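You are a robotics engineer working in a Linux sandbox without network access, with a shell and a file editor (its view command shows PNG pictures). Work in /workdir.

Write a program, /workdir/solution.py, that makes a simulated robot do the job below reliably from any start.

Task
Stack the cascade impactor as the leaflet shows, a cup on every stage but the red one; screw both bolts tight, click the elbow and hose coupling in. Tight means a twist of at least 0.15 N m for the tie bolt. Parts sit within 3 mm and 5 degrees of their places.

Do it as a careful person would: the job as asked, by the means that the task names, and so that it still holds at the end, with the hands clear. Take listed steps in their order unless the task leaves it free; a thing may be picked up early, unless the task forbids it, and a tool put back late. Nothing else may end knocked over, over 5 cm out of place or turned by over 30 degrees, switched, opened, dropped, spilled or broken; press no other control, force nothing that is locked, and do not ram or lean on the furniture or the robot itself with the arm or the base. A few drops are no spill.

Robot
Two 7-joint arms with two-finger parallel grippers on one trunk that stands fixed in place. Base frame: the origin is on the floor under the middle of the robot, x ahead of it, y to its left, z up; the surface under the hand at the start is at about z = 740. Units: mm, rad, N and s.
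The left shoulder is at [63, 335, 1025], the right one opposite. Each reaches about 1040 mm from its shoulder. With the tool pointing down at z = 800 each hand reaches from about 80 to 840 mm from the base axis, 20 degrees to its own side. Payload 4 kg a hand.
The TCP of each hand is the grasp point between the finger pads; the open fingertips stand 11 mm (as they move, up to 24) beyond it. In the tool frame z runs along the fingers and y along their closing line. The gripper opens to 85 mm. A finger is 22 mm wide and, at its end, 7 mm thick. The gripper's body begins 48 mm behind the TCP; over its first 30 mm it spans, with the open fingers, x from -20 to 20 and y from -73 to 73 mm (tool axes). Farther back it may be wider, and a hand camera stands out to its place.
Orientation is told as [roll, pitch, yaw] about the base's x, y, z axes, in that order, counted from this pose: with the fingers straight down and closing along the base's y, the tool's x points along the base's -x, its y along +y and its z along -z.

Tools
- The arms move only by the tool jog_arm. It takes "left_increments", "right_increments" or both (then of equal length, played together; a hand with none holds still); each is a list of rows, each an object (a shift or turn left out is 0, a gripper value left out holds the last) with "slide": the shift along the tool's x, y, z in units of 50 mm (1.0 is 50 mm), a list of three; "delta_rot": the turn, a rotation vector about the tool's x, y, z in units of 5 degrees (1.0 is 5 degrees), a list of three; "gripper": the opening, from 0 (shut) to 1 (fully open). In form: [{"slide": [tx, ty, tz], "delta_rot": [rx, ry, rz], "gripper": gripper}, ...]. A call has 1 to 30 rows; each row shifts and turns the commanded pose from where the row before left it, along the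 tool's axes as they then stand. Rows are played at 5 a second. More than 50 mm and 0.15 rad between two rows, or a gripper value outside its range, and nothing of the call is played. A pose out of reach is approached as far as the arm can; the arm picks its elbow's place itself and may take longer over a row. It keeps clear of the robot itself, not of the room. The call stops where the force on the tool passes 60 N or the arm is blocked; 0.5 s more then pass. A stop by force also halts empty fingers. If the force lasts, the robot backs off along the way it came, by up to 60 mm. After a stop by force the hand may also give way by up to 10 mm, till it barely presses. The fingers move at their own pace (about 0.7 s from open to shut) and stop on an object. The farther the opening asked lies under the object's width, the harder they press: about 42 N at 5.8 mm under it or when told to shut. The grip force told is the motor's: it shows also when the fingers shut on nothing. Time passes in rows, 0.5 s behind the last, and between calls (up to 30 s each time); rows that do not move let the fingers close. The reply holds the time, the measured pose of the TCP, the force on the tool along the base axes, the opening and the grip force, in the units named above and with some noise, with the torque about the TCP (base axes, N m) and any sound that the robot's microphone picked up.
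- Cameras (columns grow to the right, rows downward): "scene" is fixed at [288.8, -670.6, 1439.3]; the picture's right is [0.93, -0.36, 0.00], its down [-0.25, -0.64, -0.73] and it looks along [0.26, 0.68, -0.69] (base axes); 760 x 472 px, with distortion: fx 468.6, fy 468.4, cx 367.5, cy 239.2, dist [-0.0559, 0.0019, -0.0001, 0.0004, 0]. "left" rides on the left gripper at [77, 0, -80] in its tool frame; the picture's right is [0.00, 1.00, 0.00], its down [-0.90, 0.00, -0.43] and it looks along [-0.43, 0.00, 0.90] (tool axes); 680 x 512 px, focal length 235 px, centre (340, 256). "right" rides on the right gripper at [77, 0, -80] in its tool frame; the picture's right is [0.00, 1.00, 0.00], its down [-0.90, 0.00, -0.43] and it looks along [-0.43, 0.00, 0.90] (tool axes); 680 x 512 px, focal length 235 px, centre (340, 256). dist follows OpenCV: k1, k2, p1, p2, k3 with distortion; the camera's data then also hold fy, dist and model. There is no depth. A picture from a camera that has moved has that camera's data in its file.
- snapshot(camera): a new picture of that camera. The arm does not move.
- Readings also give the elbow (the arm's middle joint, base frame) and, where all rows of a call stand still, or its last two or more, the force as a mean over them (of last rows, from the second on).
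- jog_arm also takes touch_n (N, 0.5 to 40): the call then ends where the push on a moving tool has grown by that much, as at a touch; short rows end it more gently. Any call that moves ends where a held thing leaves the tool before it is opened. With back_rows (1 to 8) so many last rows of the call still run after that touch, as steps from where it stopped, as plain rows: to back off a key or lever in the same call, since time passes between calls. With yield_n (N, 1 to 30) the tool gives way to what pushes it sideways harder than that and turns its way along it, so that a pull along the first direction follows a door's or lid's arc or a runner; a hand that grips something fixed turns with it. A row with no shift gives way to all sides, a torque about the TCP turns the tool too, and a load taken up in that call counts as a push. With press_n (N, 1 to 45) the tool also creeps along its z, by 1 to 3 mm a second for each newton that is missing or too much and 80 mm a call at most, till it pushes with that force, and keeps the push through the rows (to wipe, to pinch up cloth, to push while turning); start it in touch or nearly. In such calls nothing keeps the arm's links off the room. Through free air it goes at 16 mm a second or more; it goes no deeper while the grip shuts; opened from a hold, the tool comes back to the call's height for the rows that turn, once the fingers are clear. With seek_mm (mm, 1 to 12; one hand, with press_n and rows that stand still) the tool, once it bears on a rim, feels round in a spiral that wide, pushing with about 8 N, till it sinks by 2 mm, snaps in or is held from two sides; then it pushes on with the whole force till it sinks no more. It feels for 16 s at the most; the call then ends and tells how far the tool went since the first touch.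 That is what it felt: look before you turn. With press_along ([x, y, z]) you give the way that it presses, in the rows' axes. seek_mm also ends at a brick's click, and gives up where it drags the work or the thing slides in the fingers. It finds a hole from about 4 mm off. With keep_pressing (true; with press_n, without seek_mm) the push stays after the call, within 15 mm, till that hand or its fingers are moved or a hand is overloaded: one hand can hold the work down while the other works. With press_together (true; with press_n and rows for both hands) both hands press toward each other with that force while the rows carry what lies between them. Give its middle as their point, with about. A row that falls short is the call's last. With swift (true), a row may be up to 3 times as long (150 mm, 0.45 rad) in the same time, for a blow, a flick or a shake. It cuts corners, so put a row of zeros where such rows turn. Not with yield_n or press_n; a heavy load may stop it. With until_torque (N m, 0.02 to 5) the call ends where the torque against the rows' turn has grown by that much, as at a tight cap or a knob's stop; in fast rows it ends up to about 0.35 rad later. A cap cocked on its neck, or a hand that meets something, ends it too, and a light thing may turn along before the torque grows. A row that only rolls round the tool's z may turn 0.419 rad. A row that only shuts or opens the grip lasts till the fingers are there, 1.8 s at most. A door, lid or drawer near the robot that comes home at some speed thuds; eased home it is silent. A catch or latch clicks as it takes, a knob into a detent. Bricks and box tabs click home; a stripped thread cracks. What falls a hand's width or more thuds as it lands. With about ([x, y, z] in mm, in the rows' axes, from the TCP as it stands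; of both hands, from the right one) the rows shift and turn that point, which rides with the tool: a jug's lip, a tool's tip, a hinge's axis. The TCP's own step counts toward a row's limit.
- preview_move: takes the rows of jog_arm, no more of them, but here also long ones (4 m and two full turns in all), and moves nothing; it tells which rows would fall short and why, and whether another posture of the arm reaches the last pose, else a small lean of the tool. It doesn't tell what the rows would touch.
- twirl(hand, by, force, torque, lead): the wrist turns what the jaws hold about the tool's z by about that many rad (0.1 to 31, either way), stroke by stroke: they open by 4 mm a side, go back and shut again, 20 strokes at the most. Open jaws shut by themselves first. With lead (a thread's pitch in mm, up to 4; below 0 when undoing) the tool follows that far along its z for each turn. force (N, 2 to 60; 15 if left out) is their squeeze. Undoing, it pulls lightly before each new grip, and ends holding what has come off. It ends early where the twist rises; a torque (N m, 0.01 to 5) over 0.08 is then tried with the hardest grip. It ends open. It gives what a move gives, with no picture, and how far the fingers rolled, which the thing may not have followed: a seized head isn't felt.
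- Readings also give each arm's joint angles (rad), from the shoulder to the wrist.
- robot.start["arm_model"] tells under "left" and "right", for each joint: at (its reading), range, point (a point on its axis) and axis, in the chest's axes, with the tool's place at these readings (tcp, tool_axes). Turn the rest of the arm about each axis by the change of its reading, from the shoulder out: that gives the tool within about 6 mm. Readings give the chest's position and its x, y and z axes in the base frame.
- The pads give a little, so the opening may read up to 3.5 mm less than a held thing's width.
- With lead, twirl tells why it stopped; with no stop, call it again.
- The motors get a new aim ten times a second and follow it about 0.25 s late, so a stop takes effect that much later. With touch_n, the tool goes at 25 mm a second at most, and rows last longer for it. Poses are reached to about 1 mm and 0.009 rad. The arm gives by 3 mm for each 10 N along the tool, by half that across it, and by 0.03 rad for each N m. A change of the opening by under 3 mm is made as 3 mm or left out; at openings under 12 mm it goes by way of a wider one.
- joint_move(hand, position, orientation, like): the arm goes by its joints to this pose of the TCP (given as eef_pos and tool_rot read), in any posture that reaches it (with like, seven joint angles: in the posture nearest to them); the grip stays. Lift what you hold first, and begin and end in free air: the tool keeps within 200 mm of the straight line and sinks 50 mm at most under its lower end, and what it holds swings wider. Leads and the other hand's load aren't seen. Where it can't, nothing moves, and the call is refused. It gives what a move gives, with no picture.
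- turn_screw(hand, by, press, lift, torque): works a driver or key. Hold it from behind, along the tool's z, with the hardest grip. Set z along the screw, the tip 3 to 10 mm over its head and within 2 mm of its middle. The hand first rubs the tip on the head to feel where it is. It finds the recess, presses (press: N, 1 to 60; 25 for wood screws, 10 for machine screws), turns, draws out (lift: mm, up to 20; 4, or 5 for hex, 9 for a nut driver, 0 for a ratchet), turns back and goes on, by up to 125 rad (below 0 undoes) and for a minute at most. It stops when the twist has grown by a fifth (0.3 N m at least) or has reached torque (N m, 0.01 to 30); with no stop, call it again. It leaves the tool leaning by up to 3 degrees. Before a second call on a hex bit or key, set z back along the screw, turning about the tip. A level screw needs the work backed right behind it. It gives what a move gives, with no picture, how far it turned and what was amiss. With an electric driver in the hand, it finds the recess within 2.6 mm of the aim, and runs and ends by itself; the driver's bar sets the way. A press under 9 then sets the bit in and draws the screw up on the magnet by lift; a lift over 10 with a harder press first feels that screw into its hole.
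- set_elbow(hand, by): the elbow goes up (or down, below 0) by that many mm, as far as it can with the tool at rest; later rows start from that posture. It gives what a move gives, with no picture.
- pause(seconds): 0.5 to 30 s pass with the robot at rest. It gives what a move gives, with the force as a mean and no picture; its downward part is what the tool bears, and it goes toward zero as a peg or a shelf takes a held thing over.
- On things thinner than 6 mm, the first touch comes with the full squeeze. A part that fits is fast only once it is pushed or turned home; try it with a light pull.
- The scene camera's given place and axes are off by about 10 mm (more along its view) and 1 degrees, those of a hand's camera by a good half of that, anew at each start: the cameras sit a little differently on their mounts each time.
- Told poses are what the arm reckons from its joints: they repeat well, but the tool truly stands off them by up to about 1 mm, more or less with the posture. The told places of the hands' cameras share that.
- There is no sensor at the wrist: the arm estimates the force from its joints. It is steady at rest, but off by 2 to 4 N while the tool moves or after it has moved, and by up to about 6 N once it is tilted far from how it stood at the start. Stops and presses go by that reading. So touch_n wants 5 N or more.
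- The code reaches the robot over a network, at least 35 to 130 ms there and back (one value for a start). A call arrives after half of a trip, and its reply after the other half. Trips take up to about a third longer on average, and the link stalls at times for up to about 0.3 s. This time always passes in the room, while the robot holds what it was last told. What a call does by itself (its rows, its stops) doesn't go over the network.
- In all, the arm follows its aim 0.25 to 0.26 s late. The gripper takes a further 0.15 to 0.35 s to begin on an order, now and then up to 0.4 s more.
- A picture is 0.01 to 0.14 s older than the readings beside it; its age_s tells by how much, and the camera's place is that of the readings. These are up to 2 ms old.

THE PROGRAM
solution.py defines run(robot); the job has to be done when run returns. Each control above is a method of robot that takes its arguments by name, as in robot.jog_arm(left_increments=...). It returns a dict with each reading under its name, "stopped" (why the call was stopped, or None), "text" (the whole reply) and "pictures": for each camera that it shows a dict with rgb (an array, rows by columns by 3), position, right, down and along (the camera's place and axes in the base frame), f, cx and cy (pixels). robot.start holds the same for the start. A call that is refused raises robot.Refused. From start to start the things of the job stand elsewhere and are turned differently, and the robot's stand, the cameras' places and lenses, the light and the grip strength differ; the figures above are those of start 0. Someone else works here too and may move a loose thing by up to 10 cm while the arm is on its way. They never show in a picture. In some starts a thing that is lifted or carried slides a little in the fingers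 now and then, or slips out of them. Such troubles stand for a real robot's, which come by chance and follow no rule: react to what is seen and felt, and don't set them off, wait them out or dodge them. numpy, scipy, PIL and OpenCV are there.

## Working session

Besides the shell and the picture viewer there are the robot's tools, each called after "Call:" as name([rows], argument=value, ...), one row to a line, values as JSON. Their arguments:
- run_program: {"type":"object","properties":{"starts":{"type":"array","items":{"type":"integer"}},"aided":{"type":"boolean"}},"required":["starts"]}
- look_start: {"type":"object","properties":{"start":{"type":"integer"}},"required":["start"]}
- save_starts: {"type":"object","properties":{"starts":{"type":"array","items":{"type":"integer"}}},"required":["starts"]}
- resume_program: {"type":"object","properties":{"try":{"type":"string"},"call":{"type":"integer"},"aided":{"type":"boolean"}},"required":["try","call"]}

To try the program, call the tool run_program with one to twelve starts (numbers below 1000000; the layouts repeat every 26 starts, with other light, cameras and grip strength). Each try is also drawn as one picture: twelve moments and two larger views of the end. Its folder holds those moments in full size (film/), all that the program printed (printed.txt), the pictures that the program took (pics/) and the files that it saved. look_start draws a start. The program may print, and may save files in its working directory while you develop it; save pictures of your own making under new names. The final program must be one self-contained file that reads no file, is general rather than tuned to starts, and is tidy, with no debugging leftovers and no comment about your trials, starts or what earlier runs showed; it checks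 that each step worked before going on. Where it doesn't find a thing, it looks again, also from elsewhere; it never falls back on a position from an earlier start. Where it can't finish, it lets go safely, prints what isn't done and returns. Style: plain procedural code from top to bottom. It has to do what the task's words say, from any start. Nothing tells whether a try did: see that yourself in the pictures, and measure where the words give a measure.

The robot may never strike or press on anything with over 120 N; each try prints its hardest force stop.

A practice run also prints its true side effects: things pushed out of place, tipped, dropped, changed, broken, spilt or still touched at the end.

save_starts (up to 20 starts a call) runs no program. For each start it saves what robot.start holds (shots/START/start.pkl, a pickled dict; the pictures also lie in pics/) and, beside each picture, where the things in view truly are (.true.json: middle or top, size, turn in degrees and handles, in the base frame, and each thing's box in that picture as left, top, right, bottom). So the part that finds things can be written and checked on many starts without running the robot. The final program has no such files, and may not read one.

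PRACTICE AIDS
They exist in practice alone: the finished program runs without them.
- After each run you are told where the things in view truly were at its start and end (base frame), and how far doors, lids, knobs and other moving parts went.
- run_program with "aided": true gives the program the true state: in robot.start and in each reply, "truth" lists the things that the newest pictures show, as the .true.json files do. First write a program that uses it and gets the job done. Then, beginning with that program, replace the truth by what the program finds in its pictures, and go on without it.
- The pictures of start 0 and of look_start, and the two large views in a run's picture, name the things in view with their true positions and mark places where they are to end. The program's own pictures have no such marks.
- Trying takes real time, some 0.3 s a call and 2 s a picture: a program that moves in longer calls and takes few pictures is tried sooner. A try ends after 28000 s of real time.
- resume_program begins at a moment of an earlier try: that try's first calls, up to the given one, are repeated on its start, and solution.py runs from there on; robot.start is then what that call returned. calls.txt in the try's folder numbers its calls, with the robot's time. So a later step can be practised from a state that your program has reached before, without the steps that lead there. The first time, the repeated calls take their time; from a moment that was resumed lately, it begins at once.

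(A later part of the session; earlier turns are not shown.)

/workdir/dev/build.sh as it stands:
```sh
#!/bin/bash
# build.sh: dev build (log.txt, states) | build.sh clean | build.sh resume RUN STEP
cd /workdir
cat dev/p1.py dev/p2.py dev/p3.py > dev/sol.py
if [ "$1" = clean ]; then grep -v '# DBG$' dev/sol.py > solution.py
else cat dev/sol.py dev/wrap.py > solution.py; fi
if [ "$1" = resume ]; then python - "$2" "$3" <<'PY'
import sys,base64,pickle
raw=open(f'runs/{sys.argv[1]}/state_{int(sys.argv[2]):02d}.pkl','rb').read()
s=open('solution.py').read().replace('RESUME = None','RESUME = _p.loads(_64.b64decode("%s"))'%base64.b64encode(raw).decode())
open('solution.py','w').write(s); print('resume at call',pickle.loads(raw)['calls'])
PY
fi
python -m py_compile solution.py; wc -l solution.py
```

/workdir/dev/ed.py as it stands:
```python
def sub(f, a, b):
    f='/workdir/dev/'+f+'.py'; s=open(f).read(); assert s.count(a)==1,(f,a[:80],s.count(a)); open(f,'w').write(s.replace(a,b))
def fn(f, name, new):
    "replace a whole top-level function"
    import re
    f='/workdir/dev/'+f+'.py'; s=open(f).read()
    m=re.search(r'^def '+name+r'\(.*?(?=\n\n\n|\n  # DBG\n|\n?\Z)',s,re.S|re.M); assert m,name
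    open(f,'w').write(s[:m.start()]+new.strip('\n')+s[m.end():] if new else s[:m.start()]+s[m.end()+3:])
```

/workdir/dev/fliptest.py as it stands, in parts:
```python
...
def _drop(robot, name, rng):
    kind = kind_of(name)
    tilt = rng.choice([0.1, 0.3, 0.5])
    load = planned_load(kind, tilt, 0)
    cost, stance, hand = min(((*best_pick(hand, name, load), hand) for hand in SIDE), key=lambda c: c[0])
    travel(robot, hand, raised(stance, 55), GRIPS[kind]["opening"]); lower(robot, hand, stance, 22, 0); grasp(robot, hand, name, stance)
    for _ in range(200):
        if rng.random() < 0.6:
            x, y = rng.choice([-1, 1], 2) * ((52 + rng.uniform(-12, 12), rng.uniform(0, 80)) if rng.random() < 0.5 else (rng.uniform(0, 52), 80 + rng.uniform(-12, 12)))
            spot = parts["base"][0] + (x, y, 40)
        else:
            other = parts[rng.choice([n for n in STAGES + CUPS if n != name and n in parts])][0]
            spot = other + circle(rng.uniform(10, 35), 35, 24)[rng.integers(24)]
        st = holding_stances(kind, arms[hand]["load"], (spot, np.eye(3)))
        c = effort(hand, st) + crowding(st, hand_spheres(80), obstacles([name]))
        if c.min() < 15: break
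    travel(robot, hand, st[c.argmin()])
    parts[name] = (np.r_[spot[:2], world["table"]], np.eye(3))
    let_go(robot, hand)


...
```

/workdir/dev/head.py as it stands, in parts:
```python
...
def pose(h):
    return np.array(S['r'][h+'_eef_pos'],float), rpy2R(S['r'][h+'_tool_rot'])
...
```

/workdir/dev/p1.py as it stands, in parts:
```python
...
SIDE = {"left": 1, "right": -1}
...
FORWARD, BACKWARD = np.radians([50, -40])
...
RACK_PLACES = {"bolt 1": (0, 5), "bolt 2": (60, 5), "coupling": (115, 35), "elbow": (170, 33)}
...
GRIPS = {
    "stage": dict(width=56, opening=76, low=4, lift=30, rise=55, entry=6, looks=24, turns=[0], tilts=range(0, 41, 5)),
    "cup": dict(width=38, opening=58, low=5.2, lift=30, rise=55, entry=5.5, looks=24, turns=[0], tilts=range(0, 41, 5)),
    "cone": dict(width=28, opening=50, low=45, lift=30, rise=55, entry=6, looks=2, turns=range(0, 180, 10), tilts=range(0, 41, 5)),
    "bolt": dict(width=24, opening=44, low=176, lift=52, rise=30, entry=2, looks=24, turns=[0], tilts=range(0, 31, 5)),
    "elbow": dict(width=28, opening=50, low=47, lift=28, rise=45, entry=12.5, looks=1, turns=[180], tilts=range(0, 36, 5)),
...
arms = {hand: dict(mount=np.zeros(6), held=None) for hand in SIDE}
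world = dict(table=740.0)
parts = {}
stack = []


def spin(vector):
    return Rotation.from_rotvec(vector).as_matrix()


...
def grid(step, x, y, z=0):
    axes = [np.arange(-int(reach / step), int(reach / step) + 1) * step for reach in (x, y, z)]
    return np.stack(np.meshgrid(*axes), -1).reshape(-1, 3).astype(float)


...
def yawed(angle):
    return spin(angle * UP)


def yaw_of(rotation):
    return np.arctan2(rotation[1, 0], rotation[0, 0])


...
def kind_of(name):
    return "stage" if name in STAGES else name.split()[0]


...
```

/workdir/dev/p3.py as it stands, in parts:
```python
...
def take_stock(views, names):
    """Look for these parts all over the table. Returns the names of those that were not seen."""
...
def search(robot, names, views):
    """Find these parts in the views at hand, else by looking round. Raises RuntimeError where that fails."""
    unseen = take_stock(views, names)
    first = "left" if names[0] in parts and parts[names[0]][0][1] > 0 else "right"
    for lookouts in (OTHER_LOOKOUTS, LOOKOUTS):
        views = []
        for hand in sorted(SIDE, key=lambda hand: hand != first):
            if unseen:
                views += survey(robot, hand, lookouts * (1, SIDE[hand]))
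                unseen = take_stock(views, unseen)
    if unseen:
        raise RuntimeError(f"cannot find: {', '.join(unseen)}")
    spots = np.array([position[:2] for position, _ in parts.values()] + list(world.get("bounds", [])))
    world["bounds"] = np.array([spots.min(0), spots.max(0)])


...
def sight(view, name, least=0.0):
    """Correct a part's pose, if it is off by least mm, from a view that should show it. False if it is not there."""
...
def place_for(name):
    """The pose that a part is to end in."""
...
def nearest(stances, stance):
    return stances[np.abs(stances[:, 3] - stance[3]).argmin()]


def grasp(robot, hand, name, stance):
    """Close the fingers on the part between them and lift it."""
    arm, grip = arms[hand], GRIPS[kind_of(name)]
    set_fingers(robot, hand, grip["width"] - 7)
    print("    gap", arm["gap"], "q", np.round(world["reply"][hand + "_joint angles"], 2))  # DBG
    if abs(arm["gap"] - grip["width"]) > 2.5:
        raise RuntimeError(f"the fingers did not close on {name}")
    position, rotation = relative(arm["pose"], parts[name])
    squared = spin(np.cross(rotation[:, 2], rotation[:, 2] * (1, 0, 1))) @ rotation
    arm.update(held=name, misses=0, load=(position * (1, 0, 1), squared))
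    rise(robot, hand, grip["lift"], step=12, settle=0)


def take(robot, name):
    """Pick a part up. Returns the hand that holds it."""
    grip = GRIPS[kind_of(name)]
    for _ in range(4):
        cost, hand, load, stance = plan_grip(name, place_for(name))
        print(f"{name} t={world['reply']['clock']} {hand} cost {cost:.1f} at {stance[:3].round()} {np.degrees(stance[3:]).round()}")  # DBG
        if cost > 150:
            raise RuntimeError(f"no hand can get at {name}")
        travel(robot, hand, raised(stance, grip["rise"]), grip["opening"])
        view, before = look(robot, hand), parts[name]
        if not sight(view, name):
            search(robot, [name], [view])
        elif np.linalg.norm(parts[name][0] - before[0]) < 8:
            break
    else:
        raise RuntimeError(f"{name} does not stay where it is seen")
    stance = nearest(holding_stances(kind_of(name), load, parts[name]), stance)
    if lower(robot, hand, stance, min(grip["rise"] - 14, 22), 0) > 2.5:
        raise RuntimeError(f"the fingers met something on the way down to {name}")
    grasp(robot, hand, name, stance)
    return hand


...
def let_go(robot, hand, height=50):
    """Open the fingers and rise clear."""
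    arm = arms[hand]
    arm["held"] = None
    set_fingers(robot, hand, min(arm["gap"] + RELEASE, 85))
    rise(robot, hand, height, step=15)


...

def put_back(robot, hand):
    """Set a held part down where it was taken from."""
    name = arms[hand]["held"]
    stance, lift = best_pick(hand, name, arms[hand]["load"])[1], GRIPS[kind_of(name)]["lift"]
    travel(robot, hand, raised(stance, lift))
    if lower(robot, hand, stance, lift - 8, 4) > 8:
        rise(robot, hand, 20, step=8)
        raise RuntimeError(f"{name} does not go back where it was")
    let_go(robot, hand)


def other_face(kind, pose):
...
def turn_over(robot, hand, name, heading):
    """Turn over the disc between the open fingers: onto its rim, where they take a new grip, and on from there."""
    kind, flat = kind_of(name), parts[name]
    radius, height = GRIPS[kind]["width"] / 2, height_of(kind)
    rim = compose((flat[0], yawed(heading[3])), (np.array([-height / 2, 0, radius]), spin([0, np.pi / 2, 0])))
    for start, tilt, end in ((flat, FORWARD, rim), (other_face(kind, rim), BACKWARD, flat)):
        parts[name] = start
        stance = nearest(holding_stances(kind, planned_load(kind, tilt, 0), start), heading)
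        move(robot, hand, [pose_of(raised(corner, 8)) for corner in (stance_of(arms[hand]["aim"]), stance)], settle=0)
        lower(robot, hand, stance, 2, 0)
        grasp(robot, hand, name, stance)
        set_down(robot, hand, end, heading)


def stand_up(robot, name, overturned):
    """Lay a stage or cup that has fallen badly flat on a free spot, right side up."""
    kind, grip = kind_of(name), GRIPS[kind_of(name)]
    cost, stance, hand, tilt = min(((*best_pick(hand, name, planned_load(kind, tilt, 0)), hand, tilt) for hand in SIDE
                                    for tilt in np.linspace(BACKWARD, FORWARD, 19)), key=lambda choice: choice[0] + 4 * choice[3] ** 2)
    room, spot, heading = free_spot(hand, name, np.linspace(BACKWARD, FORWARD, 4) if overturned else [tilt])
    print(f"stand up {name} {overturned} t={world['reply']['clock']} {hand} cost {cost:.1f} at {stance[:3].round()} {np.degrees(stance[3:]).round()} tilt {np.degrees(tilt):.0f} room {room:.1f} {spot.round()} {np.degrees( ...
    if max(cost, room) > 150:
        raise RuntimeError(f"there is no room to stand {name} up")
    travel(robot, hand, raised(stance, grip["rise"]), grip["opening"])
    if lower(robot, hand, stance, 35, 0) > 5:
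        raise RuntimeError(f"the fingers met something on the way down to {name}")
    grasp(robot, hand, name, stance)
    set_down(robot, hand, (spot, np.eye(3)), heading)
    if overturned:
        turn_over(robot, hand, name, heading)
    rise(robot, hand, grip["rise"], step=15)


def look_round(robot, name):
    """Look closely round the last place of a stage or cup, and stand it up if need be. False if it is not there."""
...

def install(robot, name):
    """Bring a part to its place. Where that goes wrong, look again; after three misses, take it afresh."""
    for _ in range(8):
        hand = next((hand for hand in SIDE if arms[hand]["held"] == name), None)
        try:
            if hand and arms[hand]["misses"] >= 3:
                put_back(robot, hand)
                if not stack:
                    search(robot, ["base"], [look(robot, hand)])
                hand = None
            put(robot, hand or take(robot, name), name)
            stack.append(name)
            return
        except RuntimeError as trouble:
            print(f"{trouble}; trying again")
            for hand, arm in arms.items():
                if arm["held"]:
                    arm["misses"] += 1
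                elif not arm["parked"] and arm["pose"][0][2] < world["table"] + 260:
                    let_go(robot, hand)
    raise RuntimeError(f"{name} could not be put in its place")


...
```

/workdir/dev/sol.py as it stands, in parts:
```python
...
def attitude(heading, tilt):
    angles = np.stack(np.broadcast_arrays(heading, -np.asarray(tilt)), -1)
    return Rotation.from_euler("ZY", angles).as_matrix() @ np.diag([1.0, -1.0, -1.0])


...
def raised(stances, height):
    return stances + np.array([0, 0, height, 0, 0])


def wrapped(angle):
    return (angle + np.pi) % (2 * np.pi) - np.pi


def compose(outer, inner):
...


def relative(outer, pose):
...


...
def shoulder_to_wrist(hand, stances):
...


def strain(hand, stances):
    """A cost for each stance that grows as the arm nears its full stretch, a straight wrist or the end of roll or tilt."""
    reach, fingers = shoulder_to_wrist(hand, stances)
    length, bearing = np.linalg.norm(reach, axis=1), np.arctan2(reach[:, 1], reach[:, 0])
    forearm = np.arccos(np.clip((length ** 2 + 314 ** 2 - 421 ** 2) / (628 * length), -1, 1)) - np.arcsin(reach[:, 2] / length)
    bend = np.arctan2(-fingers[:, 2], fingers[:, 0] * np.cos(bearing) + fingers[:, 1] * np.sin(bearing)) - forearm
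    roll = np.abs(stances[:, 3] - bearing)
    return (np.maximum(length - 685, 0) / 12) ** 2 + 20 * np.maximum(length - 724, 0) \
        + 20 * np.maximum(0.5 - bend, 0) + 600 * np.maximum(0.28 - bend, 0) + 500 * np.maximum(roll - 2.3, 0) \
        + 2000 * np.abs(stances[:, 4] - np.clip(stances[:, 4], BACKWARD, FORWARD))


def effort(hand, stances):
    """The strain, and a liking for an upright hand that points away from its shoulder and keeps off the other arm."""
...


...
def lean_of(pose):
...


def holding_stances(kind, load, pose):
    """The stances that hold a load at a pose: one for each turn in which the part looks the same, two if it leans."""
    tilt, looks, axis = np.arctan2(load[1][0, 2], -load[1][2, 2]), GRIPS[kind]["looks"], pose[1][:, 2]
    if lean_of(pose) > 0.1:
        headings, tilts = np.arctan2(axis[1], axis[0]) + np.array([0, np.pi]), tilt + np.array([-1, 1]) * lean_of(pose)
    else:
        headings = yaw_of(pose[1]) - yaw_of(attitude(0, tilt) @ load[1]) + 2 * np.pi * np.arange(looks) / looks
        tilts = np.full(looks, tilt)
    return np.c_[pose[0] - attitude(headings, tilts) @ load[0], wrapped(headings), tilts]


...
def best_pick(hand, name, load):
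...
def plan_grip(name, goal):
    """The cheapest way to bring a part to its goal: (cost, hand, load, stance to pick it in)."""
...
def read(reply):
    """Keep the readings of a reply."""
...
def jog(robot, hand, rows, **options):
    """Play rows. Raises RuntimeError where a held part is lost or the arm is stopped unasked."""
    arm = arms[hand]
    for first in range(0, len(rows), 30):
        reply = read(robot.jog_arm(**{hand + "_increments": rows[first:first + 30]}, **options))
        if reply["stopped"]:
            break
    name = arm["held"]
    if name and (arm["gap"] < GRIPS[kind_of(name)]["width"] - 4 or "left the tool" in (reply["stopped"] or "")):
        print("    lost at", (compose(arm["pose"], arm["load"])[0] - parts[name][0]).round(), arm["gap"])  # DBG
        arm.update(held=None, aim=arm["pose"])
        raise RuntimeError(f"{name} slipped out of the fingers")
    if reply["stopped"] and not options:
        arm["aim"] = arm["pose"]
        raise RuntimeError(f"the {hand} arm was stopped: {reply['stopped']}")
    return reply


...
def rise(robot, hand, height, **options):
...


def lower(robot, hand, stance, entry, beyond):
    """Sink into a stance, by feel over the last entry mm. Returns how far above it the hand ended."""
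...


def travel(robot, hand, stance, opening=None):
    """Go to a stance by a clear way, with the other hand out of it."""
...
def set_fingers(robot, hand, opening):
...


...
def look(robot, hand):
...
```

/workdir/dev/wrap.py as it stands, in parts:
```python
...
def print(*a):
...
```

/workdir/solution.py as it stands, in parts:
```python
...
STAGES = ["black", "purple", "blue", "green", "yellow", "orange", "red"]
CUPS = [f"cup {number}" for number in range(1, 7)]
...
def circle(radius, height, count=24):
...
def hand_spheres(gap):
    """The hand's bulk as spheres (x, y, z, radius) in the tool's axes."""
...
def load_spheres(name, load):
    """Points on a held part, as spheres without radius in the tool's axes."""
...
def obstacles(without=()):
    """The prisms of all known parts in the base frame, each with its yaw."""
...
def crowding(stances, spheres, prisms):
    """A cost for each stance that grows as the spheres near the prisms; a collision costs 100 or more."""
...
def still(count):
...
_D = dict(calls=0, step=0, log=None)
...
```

```bash
cd /workdir; ls runs | cut -d_ -f1 | uniq -c | tr '\n' ' '; echo; for f in runs/02[2-8]*/log.txt; do grep -B3 "lost at" $f | grep -v "^--" | awk -v f=$f '{a[NR%4]=$0} /lost at/{print f, substr(a[(NR+1)%4],1,40) "|" substr(a[(NR+2)%4],1,50) "|" substr(a[(NR+3)%4],1,40) "|" $0}'; done | sed 's/runs.//; s/.log.txt//; s/  */ /g' | cut -c1-230
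```

```text
      1 002       1 004       1 005       1 006       1 007       1 008       1 009       1 010       1 011       1 012       1 013       1 014       1 015      12 016       1 017       3 018       8 019       4 020       9 021       5 025       2 026       4 027       9 028       8 029      12 030       6 031 
025_start12 gap 56.1 q [ 0.17 0.86 0.19 1.54 | err [-0.1 0. 0.4] [2. 1. 2.] | [37] jog_arm stopped in row 11 (left| lost at [14. 7. 24.] 49.6
025_start12 cycle orange 2.5 80 (54.9, 16.9)| err [-0.7 1.9 1.9] [-2. 0. 3.] | [122] jog_arm stopped in row 3 (left| lost at [-1. 1. 81.] 53.6
025_start12 err [-1.6 0.3 0. ] [-2. -1. -2.]| cycle purple 2.5 25 (54.9, 17.0)| [205] jog_arm stopped in row 4 (left| lost at [-1. 0. 30.] 53.6
025_start12 gap 56.1 q [-0.19 0.79 -0.47 1.88 | err [ 1. 0.7 -0.4] [-1. 2. 3.] | [262] jog_arm stopped in row 4 (left| lost at [ 1. 43. 24.] 47.1
025_start12 err [-1.6 0.2 0.9] [-1. 4. -3.]| cycle orange 7 80 (55.5, 39.0)| [301] jog_arm stopped in row 4 (left| lost at [-2. 1. 25.] 45.9
025_start12 err [-0.3 0.2 0.4] [ 1. -1. -2.]| cycle blue 7 25 (54.9, 34.9)| [324] jog_arm stopped in row 4 (left| lost at [-1. 1. 25.] 48.7
025_start12 err [-2. -0. 1.7] [ 2. 0. -3.]| cycle blue 2.5 80 (54.9, 17.4)| [554] jog_arm stopped in row 4 (left| lost at [-2. -0. 26.] 52.7
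025_start134 end [ 1.1 1.7 -0.7] [ 0.5 0.3 -0.9| gap 55.9 q [-0.2 1.01 -0.51 1.39 0.35 0.5| [173] jog_arm stopped in row 4 (left| lost at [ 1. 1. 25.] 45.6
025_start134 err [ 0.8 1.4 -1.3] [-2. 3. 1.]| cycle blue 2.5 80 (55.1, 18.4)| [331] jog_arm stopped in row 4 (left| lost at [-0. -1. 25.] 52.9
025_start134 err [ 1.1 -0.4 -0.4] [-3. -0. -1.]| cycle red 2.5 80 (55.1, 16.9)| [370] jog_arm stopped in row 4 (left| lost at [ 1. -1. 24.] 53.7
025_start134 cycle purple 7 25 (54.8, 23.0)| err [1. 1.5 0.3] [ 3. 1. -1.] | [397] jog_arm stopped in row 5 (righ| lost at [ 31. -12. 24.] 48.9
025_start134 cycle black 7 80 (54.8, 23.1)| err [ 1.8 0.4 -0.1] [ 2. -1. -3.] | [465] jog_arm stopped in row 17 (lef| lost at [ 2. -1. 55.] 48.9
025_start134 cycle blue 2.5 80 (55.1, 19.0)| err [ 0.6 1.2 -0.9] [-1. 3. 2.] | [495] jog_arm stopped in row 4 (left| lost at [30. 13. 78.] 54.0
025_start19 end [0.2 0. 0.1] [ 0.3 -0.5 0.4]| gap 56.0 q [ 0.48 0.76 0.29 1.83 -0.09 0.4| [38] jog_arm stopped in row 4 (left | lost at [-0. 0. 25.] 49.2
025_start19 cycle orange 7 80 (54.8, 19.7)| err [-0.9 1.4 -0.2] [ 2. 2. -5.] | [112] jog_arm stopped in row 16 (lef| lost at [-1. 2. 68.] 48.8
025_start33 err [ 0.3 0.4 -0.2] [-4. 1. 5.]| cycle green 7 80 (54.8, 30.4)| [115] jog_arm stopped in row 4 (righ| lost at [ 0. 0. 25.] 48.8
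025_start33 cycle black 2.5 80 (56.0, 19.0)| err [-0. 1.1 -0.5] [ 1. -0. -2.] | [154] jog_arm stopped in row 5 (left| lost at [-16. 40. 79.] 53.2
025_start33 cycle purple 2.5 80 (56.0, 18.7)| err [ 0.7 0.3 -0.3] [-0. -2. 2.] | [365] jog_arm stopped in row 8 (left| lost at [ 4. 12. 79.] 54.0
025_start33 cycle blue 2.5 25 (55.2, 18.6)| err [ 0.2 -0.5 -0.4] [-1. 2. -0.] | [390] jog_arm stopped in row 5 (left| lost at [ 3. 1. 25.] 52.8
025_start33 end [-0.5 -0. -0.2] [ 0.3 -2.6 0.8| gap 55.2 q [-0.32 0.72 -0.11 1.89 -0. 0.4| [401] jog_arm stopped in row 4 (left| lost at [ 0. -0. 24.] 48.8
025_start33 err [0.5 0.2 0. ] [-2. 1. 2.] | cycle green 7 25 (55.2, 34.1)| [431] jog_arm stopped in row 4 (left| lost at [ 0. 0. 25.] 49.2
025_start33 cycle purple 7 80 (55.6, 38.1)| err [0.4 0.3 0.2] [ 0. -3. -0.] | [453] jog_arm stopped in row 5 (left| lost at [-20. -50. 80.] 49.2
025_start33 cycle blue 2.5 25 (55.6, 18.1)| err [-0.7 0.1 -0.7] [1. 1. 2.] | [483] jog_arm stopped in row 5 (left| lost at [14. 35. 25.] 53.2
025_start40 cycle black 7 80 (55.7, 32.1)| err [0.1 0.4 0.1] [3. 2. 0.] | [65] jog_arm stopped in row 17 (left| lost at [ 0. 1. 54.] 48.1
025_start40 cycle red 7 25 (55.7, 31.9)| err [ 0.3 -0.3 -0.4] [2. 3. 0.] | [90] jog_arm stopped in row 8 (left | lost at [-43. 44. 25.] 48.8
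025_start40 cycle blue 2.5 80 (55.3, 19.4)| err [-1.4 0.1 0.4] [1. 1. 2.] | [110] jog_arm stopped in row 5 (left| lost at [56. 1. 80.] 53.2
025_start40 gap 56.0 q [ 0.25 0.78 0.06 1.7 | err [ 0.8 -0.4 -0.1] [ 3. -1. 2.] | [173] jog_arm stopped in row 8 (left| lost at [45. 44. 26.] 49.2
025_start40 cycle red 7 80 (55.7, 32.1)| err [ 0. -0. 0.2] [ 1. -2. -3.] | [188] jog_arm stopped in row 5 (left| lost at [-15. 35. 80.] 49.2
025_start40 err [-0.3 -0.2 0.2] [ 1. 2. -0.]| cycle blue 7 80 (55.3, 32.2)| [202] jog_arm stopped in row 4 (left| lost at [ 0. 1. 25.] 49.2
025_start40 cycle red 7 80 (54.7, 32.1)| err [ 0.2 -0.1 0.3] [0. 0. 0.] | [342] jog_arm stopped in row 8 (left| lost at [ 1. 25. 81.] 49.2
025_start40 cycle blue 2.5 80 (54.7, 18.7)| err [-0.6 -0.1 -0.3] [-1. 1. -3.] | [362] jog_arm stopped in row 6 (left| lost at [69. -0. 79.] 53.6
028_start16 err [ 0.4 -0.1 0.1] [ 1. -2. -1.]| put cost 1.5 at [ 647. -118. 891.] [-45. 20.]| [185] jog_arm stopped in row 5 (left| lost at [ 12. -57. 33.] 49.5
028_start23 err [ 0.1 -0.5 -0.5] [ 3. -1. -4.]| put cost 0.7 at [648. 81. 814.] [-31. 15.]| [67] jog_arm stopped in row 5 (left | lost at [-51. 7. 94.] 49.2
028_start23 err [ 0.8 -0.4 0.5] [ 2. -7. -2.]| put cost 0.7 at [649. 78. 895.] [30. 15.]| [187] jog_arm stopped in row 10 (rig| lost at [ 11. 166. 33.] 31.2
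028_start23 err [ 0.4 0.2 -0.1] [0. 0. 0.] | put cost 0.8 at [653. 80. 908.] [-30. 5.]| [255] jog_arm stopped in row 8 (left| lost at [ -36. -146. 33.] 49.2
028_start25 err [0.2 0.7 0.8] [-2. 0. -2.] | put cost 0.4 at [649. 29. 838.] [30. 5.]| [80] jog_arm stopped in row 1 (right| lost at [-0. 0. 31.] 30.8
028_start25 end [ 0.2 -0.7 -0.5] [-0.5 -0.4 0.9| gap 37.6 q [ 0.36 0.79 -0.02 1.67 0.04 0.6| [119] jog_arm stopped in row 4 (left| lost at [-0. -0. 30.] 30.8
028_start25 err [-0.2 0.1 0. ] [ 2. 1. -4.]| put cost 0.4 at [649. 29. 856.] [-30. 5.]| [128] jog_arm stopped in row 10 (lef| lost at [ 48. -75. 112.] 31.7
028_start25 err [-0. 0.1 0.4] [ 3. -4. -0.]| put cost 0.8 at [647. 26. 896.] [30. 20.]| [201] jog_arm stopped in row 12 (rig| lost at [ 61. 268. 33.] 31.2
```

```bash
cd /workdir/dev; cat > /tmp/e.py <<'EOF'
from ed import *
sub('p1','''stack = []
''','''stack = []
astray = set()
''')
fn('p2','holding_stances','''
def holding_stances(kind, load, pose):
    """The stances that hold a load at a pose, one for each turn in which the part looks the same."""
    tilt, looks, axis = np.arctan2(load[1][0, 2], -load[1][2, 2]), GRIPS[kind]["looks"], pose[1][:, 2]
    first = np.arctan2(axis[1], axis[0]) if lean_of(pose) > 0.1 else yaw_of(pose[1]) - yaw_of(attitude(0, tilt) @ load[1])
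    headings = first + 2 * np.pi * np.arange(looks) / looks
    tilts = tilt - np.arctan2(axis[0] * np.cos(headings) + axis[1] * np.sin(headings), axis[2])
    return np.c_[pose[0] - attitude(headings, tilts) @ load[0], wrapped(headings), tilts]
''')
sub('p2','''    costs = effort(hand, stances) + strain(hand, raised(stances, max(grip["rise"], grip["lift"]))) \\
''','''    skews = attitude(stances[:, 3], 0)[:, :, 1] @ parts[name][1][:, 2]
    costs = effort(hand, stances) + strain(hand, raised(stances, max(grip["rise"], grip["lift"]))) + 300 * skews ** 2 \\
''')
fn('p2','strain','''
def strain(hand, stances):
    """A cost for each stance near the arm's limits: full stretch, a straight wrist, roll, tilt, and the other arm."""
    reach, fingers = shoulder_to_wrist(hand, stances)
    length, bearing = np.linalg.norm(reach, axis=1), np.arctan2(reach[:, 1], reach[:, 0])
    forearm = np.arccos(np.clip((length ** 2 + 314 ** 2 - 421 ** 2) / (628 * length), -1, 1)) - np.arcsin(reach[:, 2] / length)
    bend = np.arctan2(-fingers[:, 2], fingers[:, 0] * np.cos(bearing) + fingers[:, 1] * np.sin(bearing)) - forearm
    roll, apart = np.abs(stances[:, 3] - bearing), np.linalg.norm(reach[:, :2] - (320, -625 * SIDE[hand]), axis=1)
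    return (np.maximum(length - 685, 0) / 12) ** 2 + 20 * np.maximum(length - 724, 0) \\
        + 20 * np.maximum(0.5 - bend, 0) + 600 * np.maximum(0.28 - bend, 0) + 500 * np.maximum(roll - 2.3, 0) \\
        + 2000 * np.abs(stances[:, 4] - np.clip(stances[:, 4], BACKWARD, FORWARD)) + 2 * np.maximum(200 - apart, 0)
''')
sub('p2','''        arm.update(held=None, aim=arm["pose"])
''','''        arm.update(held=None, aim=arm["pose"])
        astray.add(name)
        if name not in RACK_PLACES:
            position, rotation = compose(arm["pose"], arm["load"])
            parts[name] = (np.r_[position[:2], world["table"]], yawed(yaw_of(rotation)))
''')
sub('p3','def grasp(robot, hand, name, stance):','def grasp(robot, hand, name):')
s=open('p3.py').read().replace('grasp(robot, hand, name, stance)','grasp(robot, hand, name)'); open('p3.py','w').write(s)
sub('p3','''    for _ in range(4):
        cost, hand, load, stance = plan_grip(name, place_for(name))
''','''    for _ in range(4):
        if name in astray:
            find_again(robot, name)
        cost, hand, load, stance = plan_grip(name, place_for(name))
''')
sub('p3','''        view, before = look(robot, hand), parts[name]
        if not sight(view, name):
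            search(robot, [name], [view])
''','''        before = parts[name]
        if not sight(look(robot, hand), name):
            astray.add(name)
''')
sub('p3','''        raise RuntimeError(f"{name} does not stay where it is seen")
    stance = nearest(holding_stances(kind_of(name), load, parts[name]), stance)
    if lower(robot, hand, stance, min(grip["rise"] - 14, 22), 0) > 2.5:
        raise RuntimeError(f"the fingers met something on the way down to {name}")
    grasp(robot, hand, name)
''','''        raise RuntimeError(f"{name} does not stay where it is seen")
    grasp(robot, hand, name, nearest(holding_stances(kind_of(name), load, parts[name]), stance), 22)
''')
fn('p3','grasp','''
def grasp(robot, hand, name, stance, entry):
    """Sink into a stance, by feel over the last entry mm, close the fingers on the part and lift it."""
    arm, grip = arms[hand], GRIPS[kind_of(name)]
    if lower(robot, hand, stance, min(entry, grip["rise"] - 14), 0) > 3:
        raise RuntimeError(f"the fingers met something on the way down to {name}")
    set_fingers(robot, hand, grip["width"] - 7)
    print("    gap", arm["gap"], "q", np.round(world["reply"][hand + "_joint angles"], 2))  # DBG
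    if abs(arm["gap"] - grip["width"]) > 2.5:
        raise RuntimeError(f"the fingers did not close on {name}")
    position, rotation = relative(arm["pose"], parts[name])
    squared = spin(np.cross(rotation[:, 2], rotation[:, 2] * (1, 0, 1))) @ rotation
    arm.update(held=name, misses=0, load=(position * (1, 0, 1), squared))
    rise(robot, hand, grip["lift"], step=12, settle=0)
''')
sub('p3','''        lower(robot, hand, stance, 2, 0)
        grasp(robot, hand, name)
''','''        grasp(robot, hand, name, stance, 2)
''')
sub('p3','''    if lower(robot, hand, stance, 35, 0) > 5:
        raise RuntimeError(f"the fingers met something on the way down to {name}")
    grasp(robot, hand, name)
''','''    grasp(robot, hand, name, stance, 35)
''')
fn('p3','put_back','''
def put_back(robot, hand):
    """Set a held part down where it was taken from, feeling round for its hole if it has one, and let go."""
    name = arms[hand]["held"]
    stance, lift = best_pick(hand, name, arms[hand]["load"])[1], GRIPS[kind_of(name)]["lift"]
    travel(robot, hand, raised(stance, lift))
    for offset in sorted(grid(1.5, 3, 3), key=np.linalg.norm):
        if lower(robot, hand, stance + np.r_[offset, 0, 0], lift - 8, 4) < 5:
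            break
    let_go(robot, hand)
''')
sub('p3','''def install(robot, name):''','''def find_again(robot, name):
    """Find a part that has fallen or been moved, first nearby and then all over the table."""
    if kind_of(name) not in ("stage", "cup"):
        search(robot, [name], [look(robot, hand) for hand in SIDE])
    elif not look_round(robot, name):
        search(robot, [name], [])
        if not look_round(robot, name):
            raise RuntimeError(f"cannot make out how {name} lies")
    astray.remove(name)


def install(robot, name):''')
sub('p3','''            if hand and arms[hand]["misses"] >= 3:''','''            if hand and (arms[hand]["misses"] >= 3 or name in astray):''')
sub('p3','''    unseen = take_stock(views, names)
    first''','''    unseen = take_stock(views, names) if views else names
    first''')
EOF
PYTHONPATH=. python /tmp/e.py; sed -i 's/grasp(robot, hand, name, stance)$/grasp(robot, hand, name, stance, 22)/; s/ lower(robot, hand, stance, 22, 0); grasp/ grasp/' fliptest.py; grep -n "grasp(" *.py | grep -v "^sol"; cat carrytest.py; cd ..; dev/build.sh
```

```text
fliptest.py:33:    travel(robot, hand, raised(stance, 55), GRIPS[kind]["opening"]); grasp(robot, hand, name, stance, 22)
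p3.py:199:def grasp(robot, hand, name, stance, entry):
p3.py:232:    grasp(robot, hand, name, nearest(holding_stances(kind_of(name), load, parts[name]), stance), 22)
p3.py:399:        grasp(robot, hand, name, stance, 2)
p3.py:413:    grasp(robot, hand, name, stance, 35)

def run(robot):
    np.set_printoptions(suppress=True, legacy="1.25", linewidth=200)
    _D.update(log=open("log.txt", "w", buffering=1), t0=_t.time())
    try:
        _slips(_Proxy(robot))
    except Exception:
        print(_tb.format_exc()); _b.print(_tb.format_exc()[-500:])


def _slips(robot):
    import json
    get_ready(robot)
    rng = np.random.default_rng(int(parts["red"][0][0]))
    cycles, out = 0, []
    names = list(rng.permutation(STAGES + CUPS))
    for name in names * 3:
        if name not in parts or _t.time() - _D["t0"] > 1450: continue
        kind = kind_of(name); grip = GRIPS[kind]
        level = STAGES.index(name) if kind == "stage" else int(rng.integers(1, 7))
        for k in range(7): parts.pop(f"stage fake {k}", None)
        for k in range(level): parts[f"stage fake {k}"] = (parts["base"][0] + (30 + 19 * k) * UP, np.eye(3))
        goal = (parts["base"][0] + (30 + 19 * level) * UP, parts["base"][1])
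        globals()["place_for"] = lambda n: goal
        try:
            hand = take(robot, name)
            arm = arms[hand]
            p, R = arm["aim"]
            stance = best_put(hand, name, arm["load"], goal)[1]
            corners = [stance_of(arm["aim"])] + plan_way(hand, standoff(kind, stance[None])[0], 0)
            way, left = [], 15
            for a, b in zip(corners, corners[1:]):
                n = max(np.linalg.norm((b - a)[:3]) / 35, np.linalg.norm((b - a)[3:]) / 0.12)
                if n < 0.02: continue
                if left > 0.5: way.append(a + (b - a) * min(1, left / n))
                left -= np.ceil(n) + 1
            for k in range(6):
                if k:
                    set_fingers(robot, hand, grip["width"] - 7); arm["held"] = name
                    rise(robot, hand, grip["lift"], step=12, settle=0)
                cycles += 1
                move(robot, hand, [pose_of(s) for s in way], settle=0)
                move(robot, hand, [pose_of(s) for s in way[-2::-1]] + [(p, R), (p - 23 * UP, R)], settle=0)
                move(robot, hand, [(p - 30 * UP, R)], step=4, settle=1, touch_n=7)
                arm["held"] = None
                set_fingers(robot, hand, grip["width"] + 11)
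            rise(robot, hand, 60)
        except RuntimeError as e:
            hand = next(h for h in SIDE if not arms[h]["parked"]); arm = arms[hand]
            if "slipped" not in str(e):
                print("OTHER", name, e); let_go(robot, hand, 60); parts[kind + " ghost " + name] = parts.pop(name); continue
            where = compose(arm["pose"], arm["load"])[0]
            calls, tilt = _D["calls"], np.degrees(stance_of(arm["pose"])[4])
            state = dict(arms=arms, world={k: v for k, v in world.items() if k not in ("reply", "truth")}, parts=parts, stack=stack, step=0, calls=calls, name=name, hand=hand)
            _p.dump(state, open(f"slip_{calls}.pkl", "wb"))
            let_go(robot, hand, max(860 - where[2], 20))
            look(robot, hand)
            others = [v[0] for n, v in parts.items() if n != name and kind_of(n) == kind and "fake" not in n]
            near = [t for t in world["truth"] if (name in t["name"] if kind == "stage" else "cup" in t["name"] and min(np.linalg.norm((np.array(t["centre"]) - o)[:2]) for o in others) > 8)]
            near.sort(key=lambda t: np.linalg.norm(np.array(t["centre"]) - where))
            t = near[0] if near else None
            good = t and t["tilt"] < 3 and t["centre"][2] < (755 if kind == "stage" else 748)
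            line = f"{kind[0]}{where[2] - 740:.0f}/{tilt:.0f}:" + (f"{np.linalg.norm((np.array(t['centre']) - where)[:2]):.0f}" if t else "?")
            print("   SLIP", calls, name, where.round(), t)
            out.append(line + ("" if good else f" BAD(call {calls} {t and (t['tilt'], t['centre'][2] - 740)})"))
            if good: parts[name] = (np.r_[t["centre"][:2], world["table"]], np.eye(3))
            else:
                old = parts.pop(name)
                if t: parts[kind + " ghost " + name] = (np.r_[t["centre"][:2], t["centre"][2] - 5], np.eye(3))
    _b.print("cycles", cycles, " ".join(out))
1571 solution.py
```

```bash
cd /workdir/dev; cat > /tmp/e.py <<'EOF'
from ed import *
sub('p2','''        astray.add(name)
        if name not in RACK_PLACES:
            position''','''        if name not in RACK_PLACES:
            astray.add(name)
            position''')
sub('p3','[look(robot, hand) for hand in SIDE])','[look(robot, hand) for hand in SIDE if not arms[hand]["parked"]])')
EOF
PYTHONPATH=. python /tmp/e.py
cat > droptest.py <<'EOF'


_put, _find, _dropped = put, find_fallen, set()
_rng = np.random.default_rng(int(_t.time()))


def find_fallen(views, name):
    state = dict(arms=arms, world={k: v for k, v in world.items() if k not in ("reply", "found")}, parts=parts, stack=stack, calls=_D["calls"], name=name,
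                 views=[{k: v for k, v in view.items() if k != "tree"} for view in views])
    _p.dump(state, open(f"fallen_{_D['calls']}.pkl", "wb"))
    return _find(views, name)


def put(robot, hand, name):
    kind, first = kind_of(name), name not in _dropped
    _dropped.add(name)
    if kind in ("stage", "cup", "cone") and first and _rng.random() < 0.55:
        for _ in range(200):
            if _rng.random() < 0.75:
                x, y = _rng.choice([-1, 1], 2) * ((52 + _rng.uniform(-5, 20), _rng.uniform(0, 80)) if _rng.random() < 0.6 else (_rng.uniform(0, 52), 80 + _rng.uniform(-5, 20)))
                spot = parts["base"][0] + (-abs(x), y, _rng.uniform(60, 130))
            else:
                other = parts[_rng.choice([n for n in STAGES + CUPS + ["cone"] if n not in stack])][0]
                spot = other + circle(_rng.uniform(15, 45), _rng.uniform(35, 100), 24)[_rng.integers(24)]
            st = holding_stances(kind, arms[hand]["load"], (spot, np.eye(3)))
            c = effort(hand, st) + crowding(st, np.r_[hand_spheres(80), load_spheres(name, arms[hand]["load"])], obstacles([name]))
            if c.min() < 15: break
        travel(robot, hand, st[c.argmin()])
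        print(f" DROP {name} at {(spot - parts['base'][0]).round()}")
        read(robot.jog_arm(**{hand + "_increments": [dict(gripper=(GRIPS[kind]["width"] + 4) / 85, delta_rot=[0, float(_rng.uniform(-1.5, 1.5)), 0])] + still(3)}))
        arms[hand]["aim"] = arms[hand]["pose"]
        arms[hand]["gap"] = 0
        rise(robot, hand, 30, opening=GRIPS[kind]["width"] + 4) if False else None
        arm = arms[hand]
        arm.update(held=None); astray.add(name)
        position, rotation = compose(arm["pose"], arm["load"])
        parts[name] = (np.r_[position[:2], world["table"]], yawed(yaw_of(rotation)))
        arm["gap"] = GRIPS[kind]["width"]
        raise RuntimeError(f"{name} dropped")
    _put(robot, hand, name)
    if name == "cone":
        raise robot.Refused("test over")
EOF
cd ..; dev/build.sh; cat dev/droptest.py >> solution.py; python -m py_compile solution.py
```

```text
1571 solution.py
```

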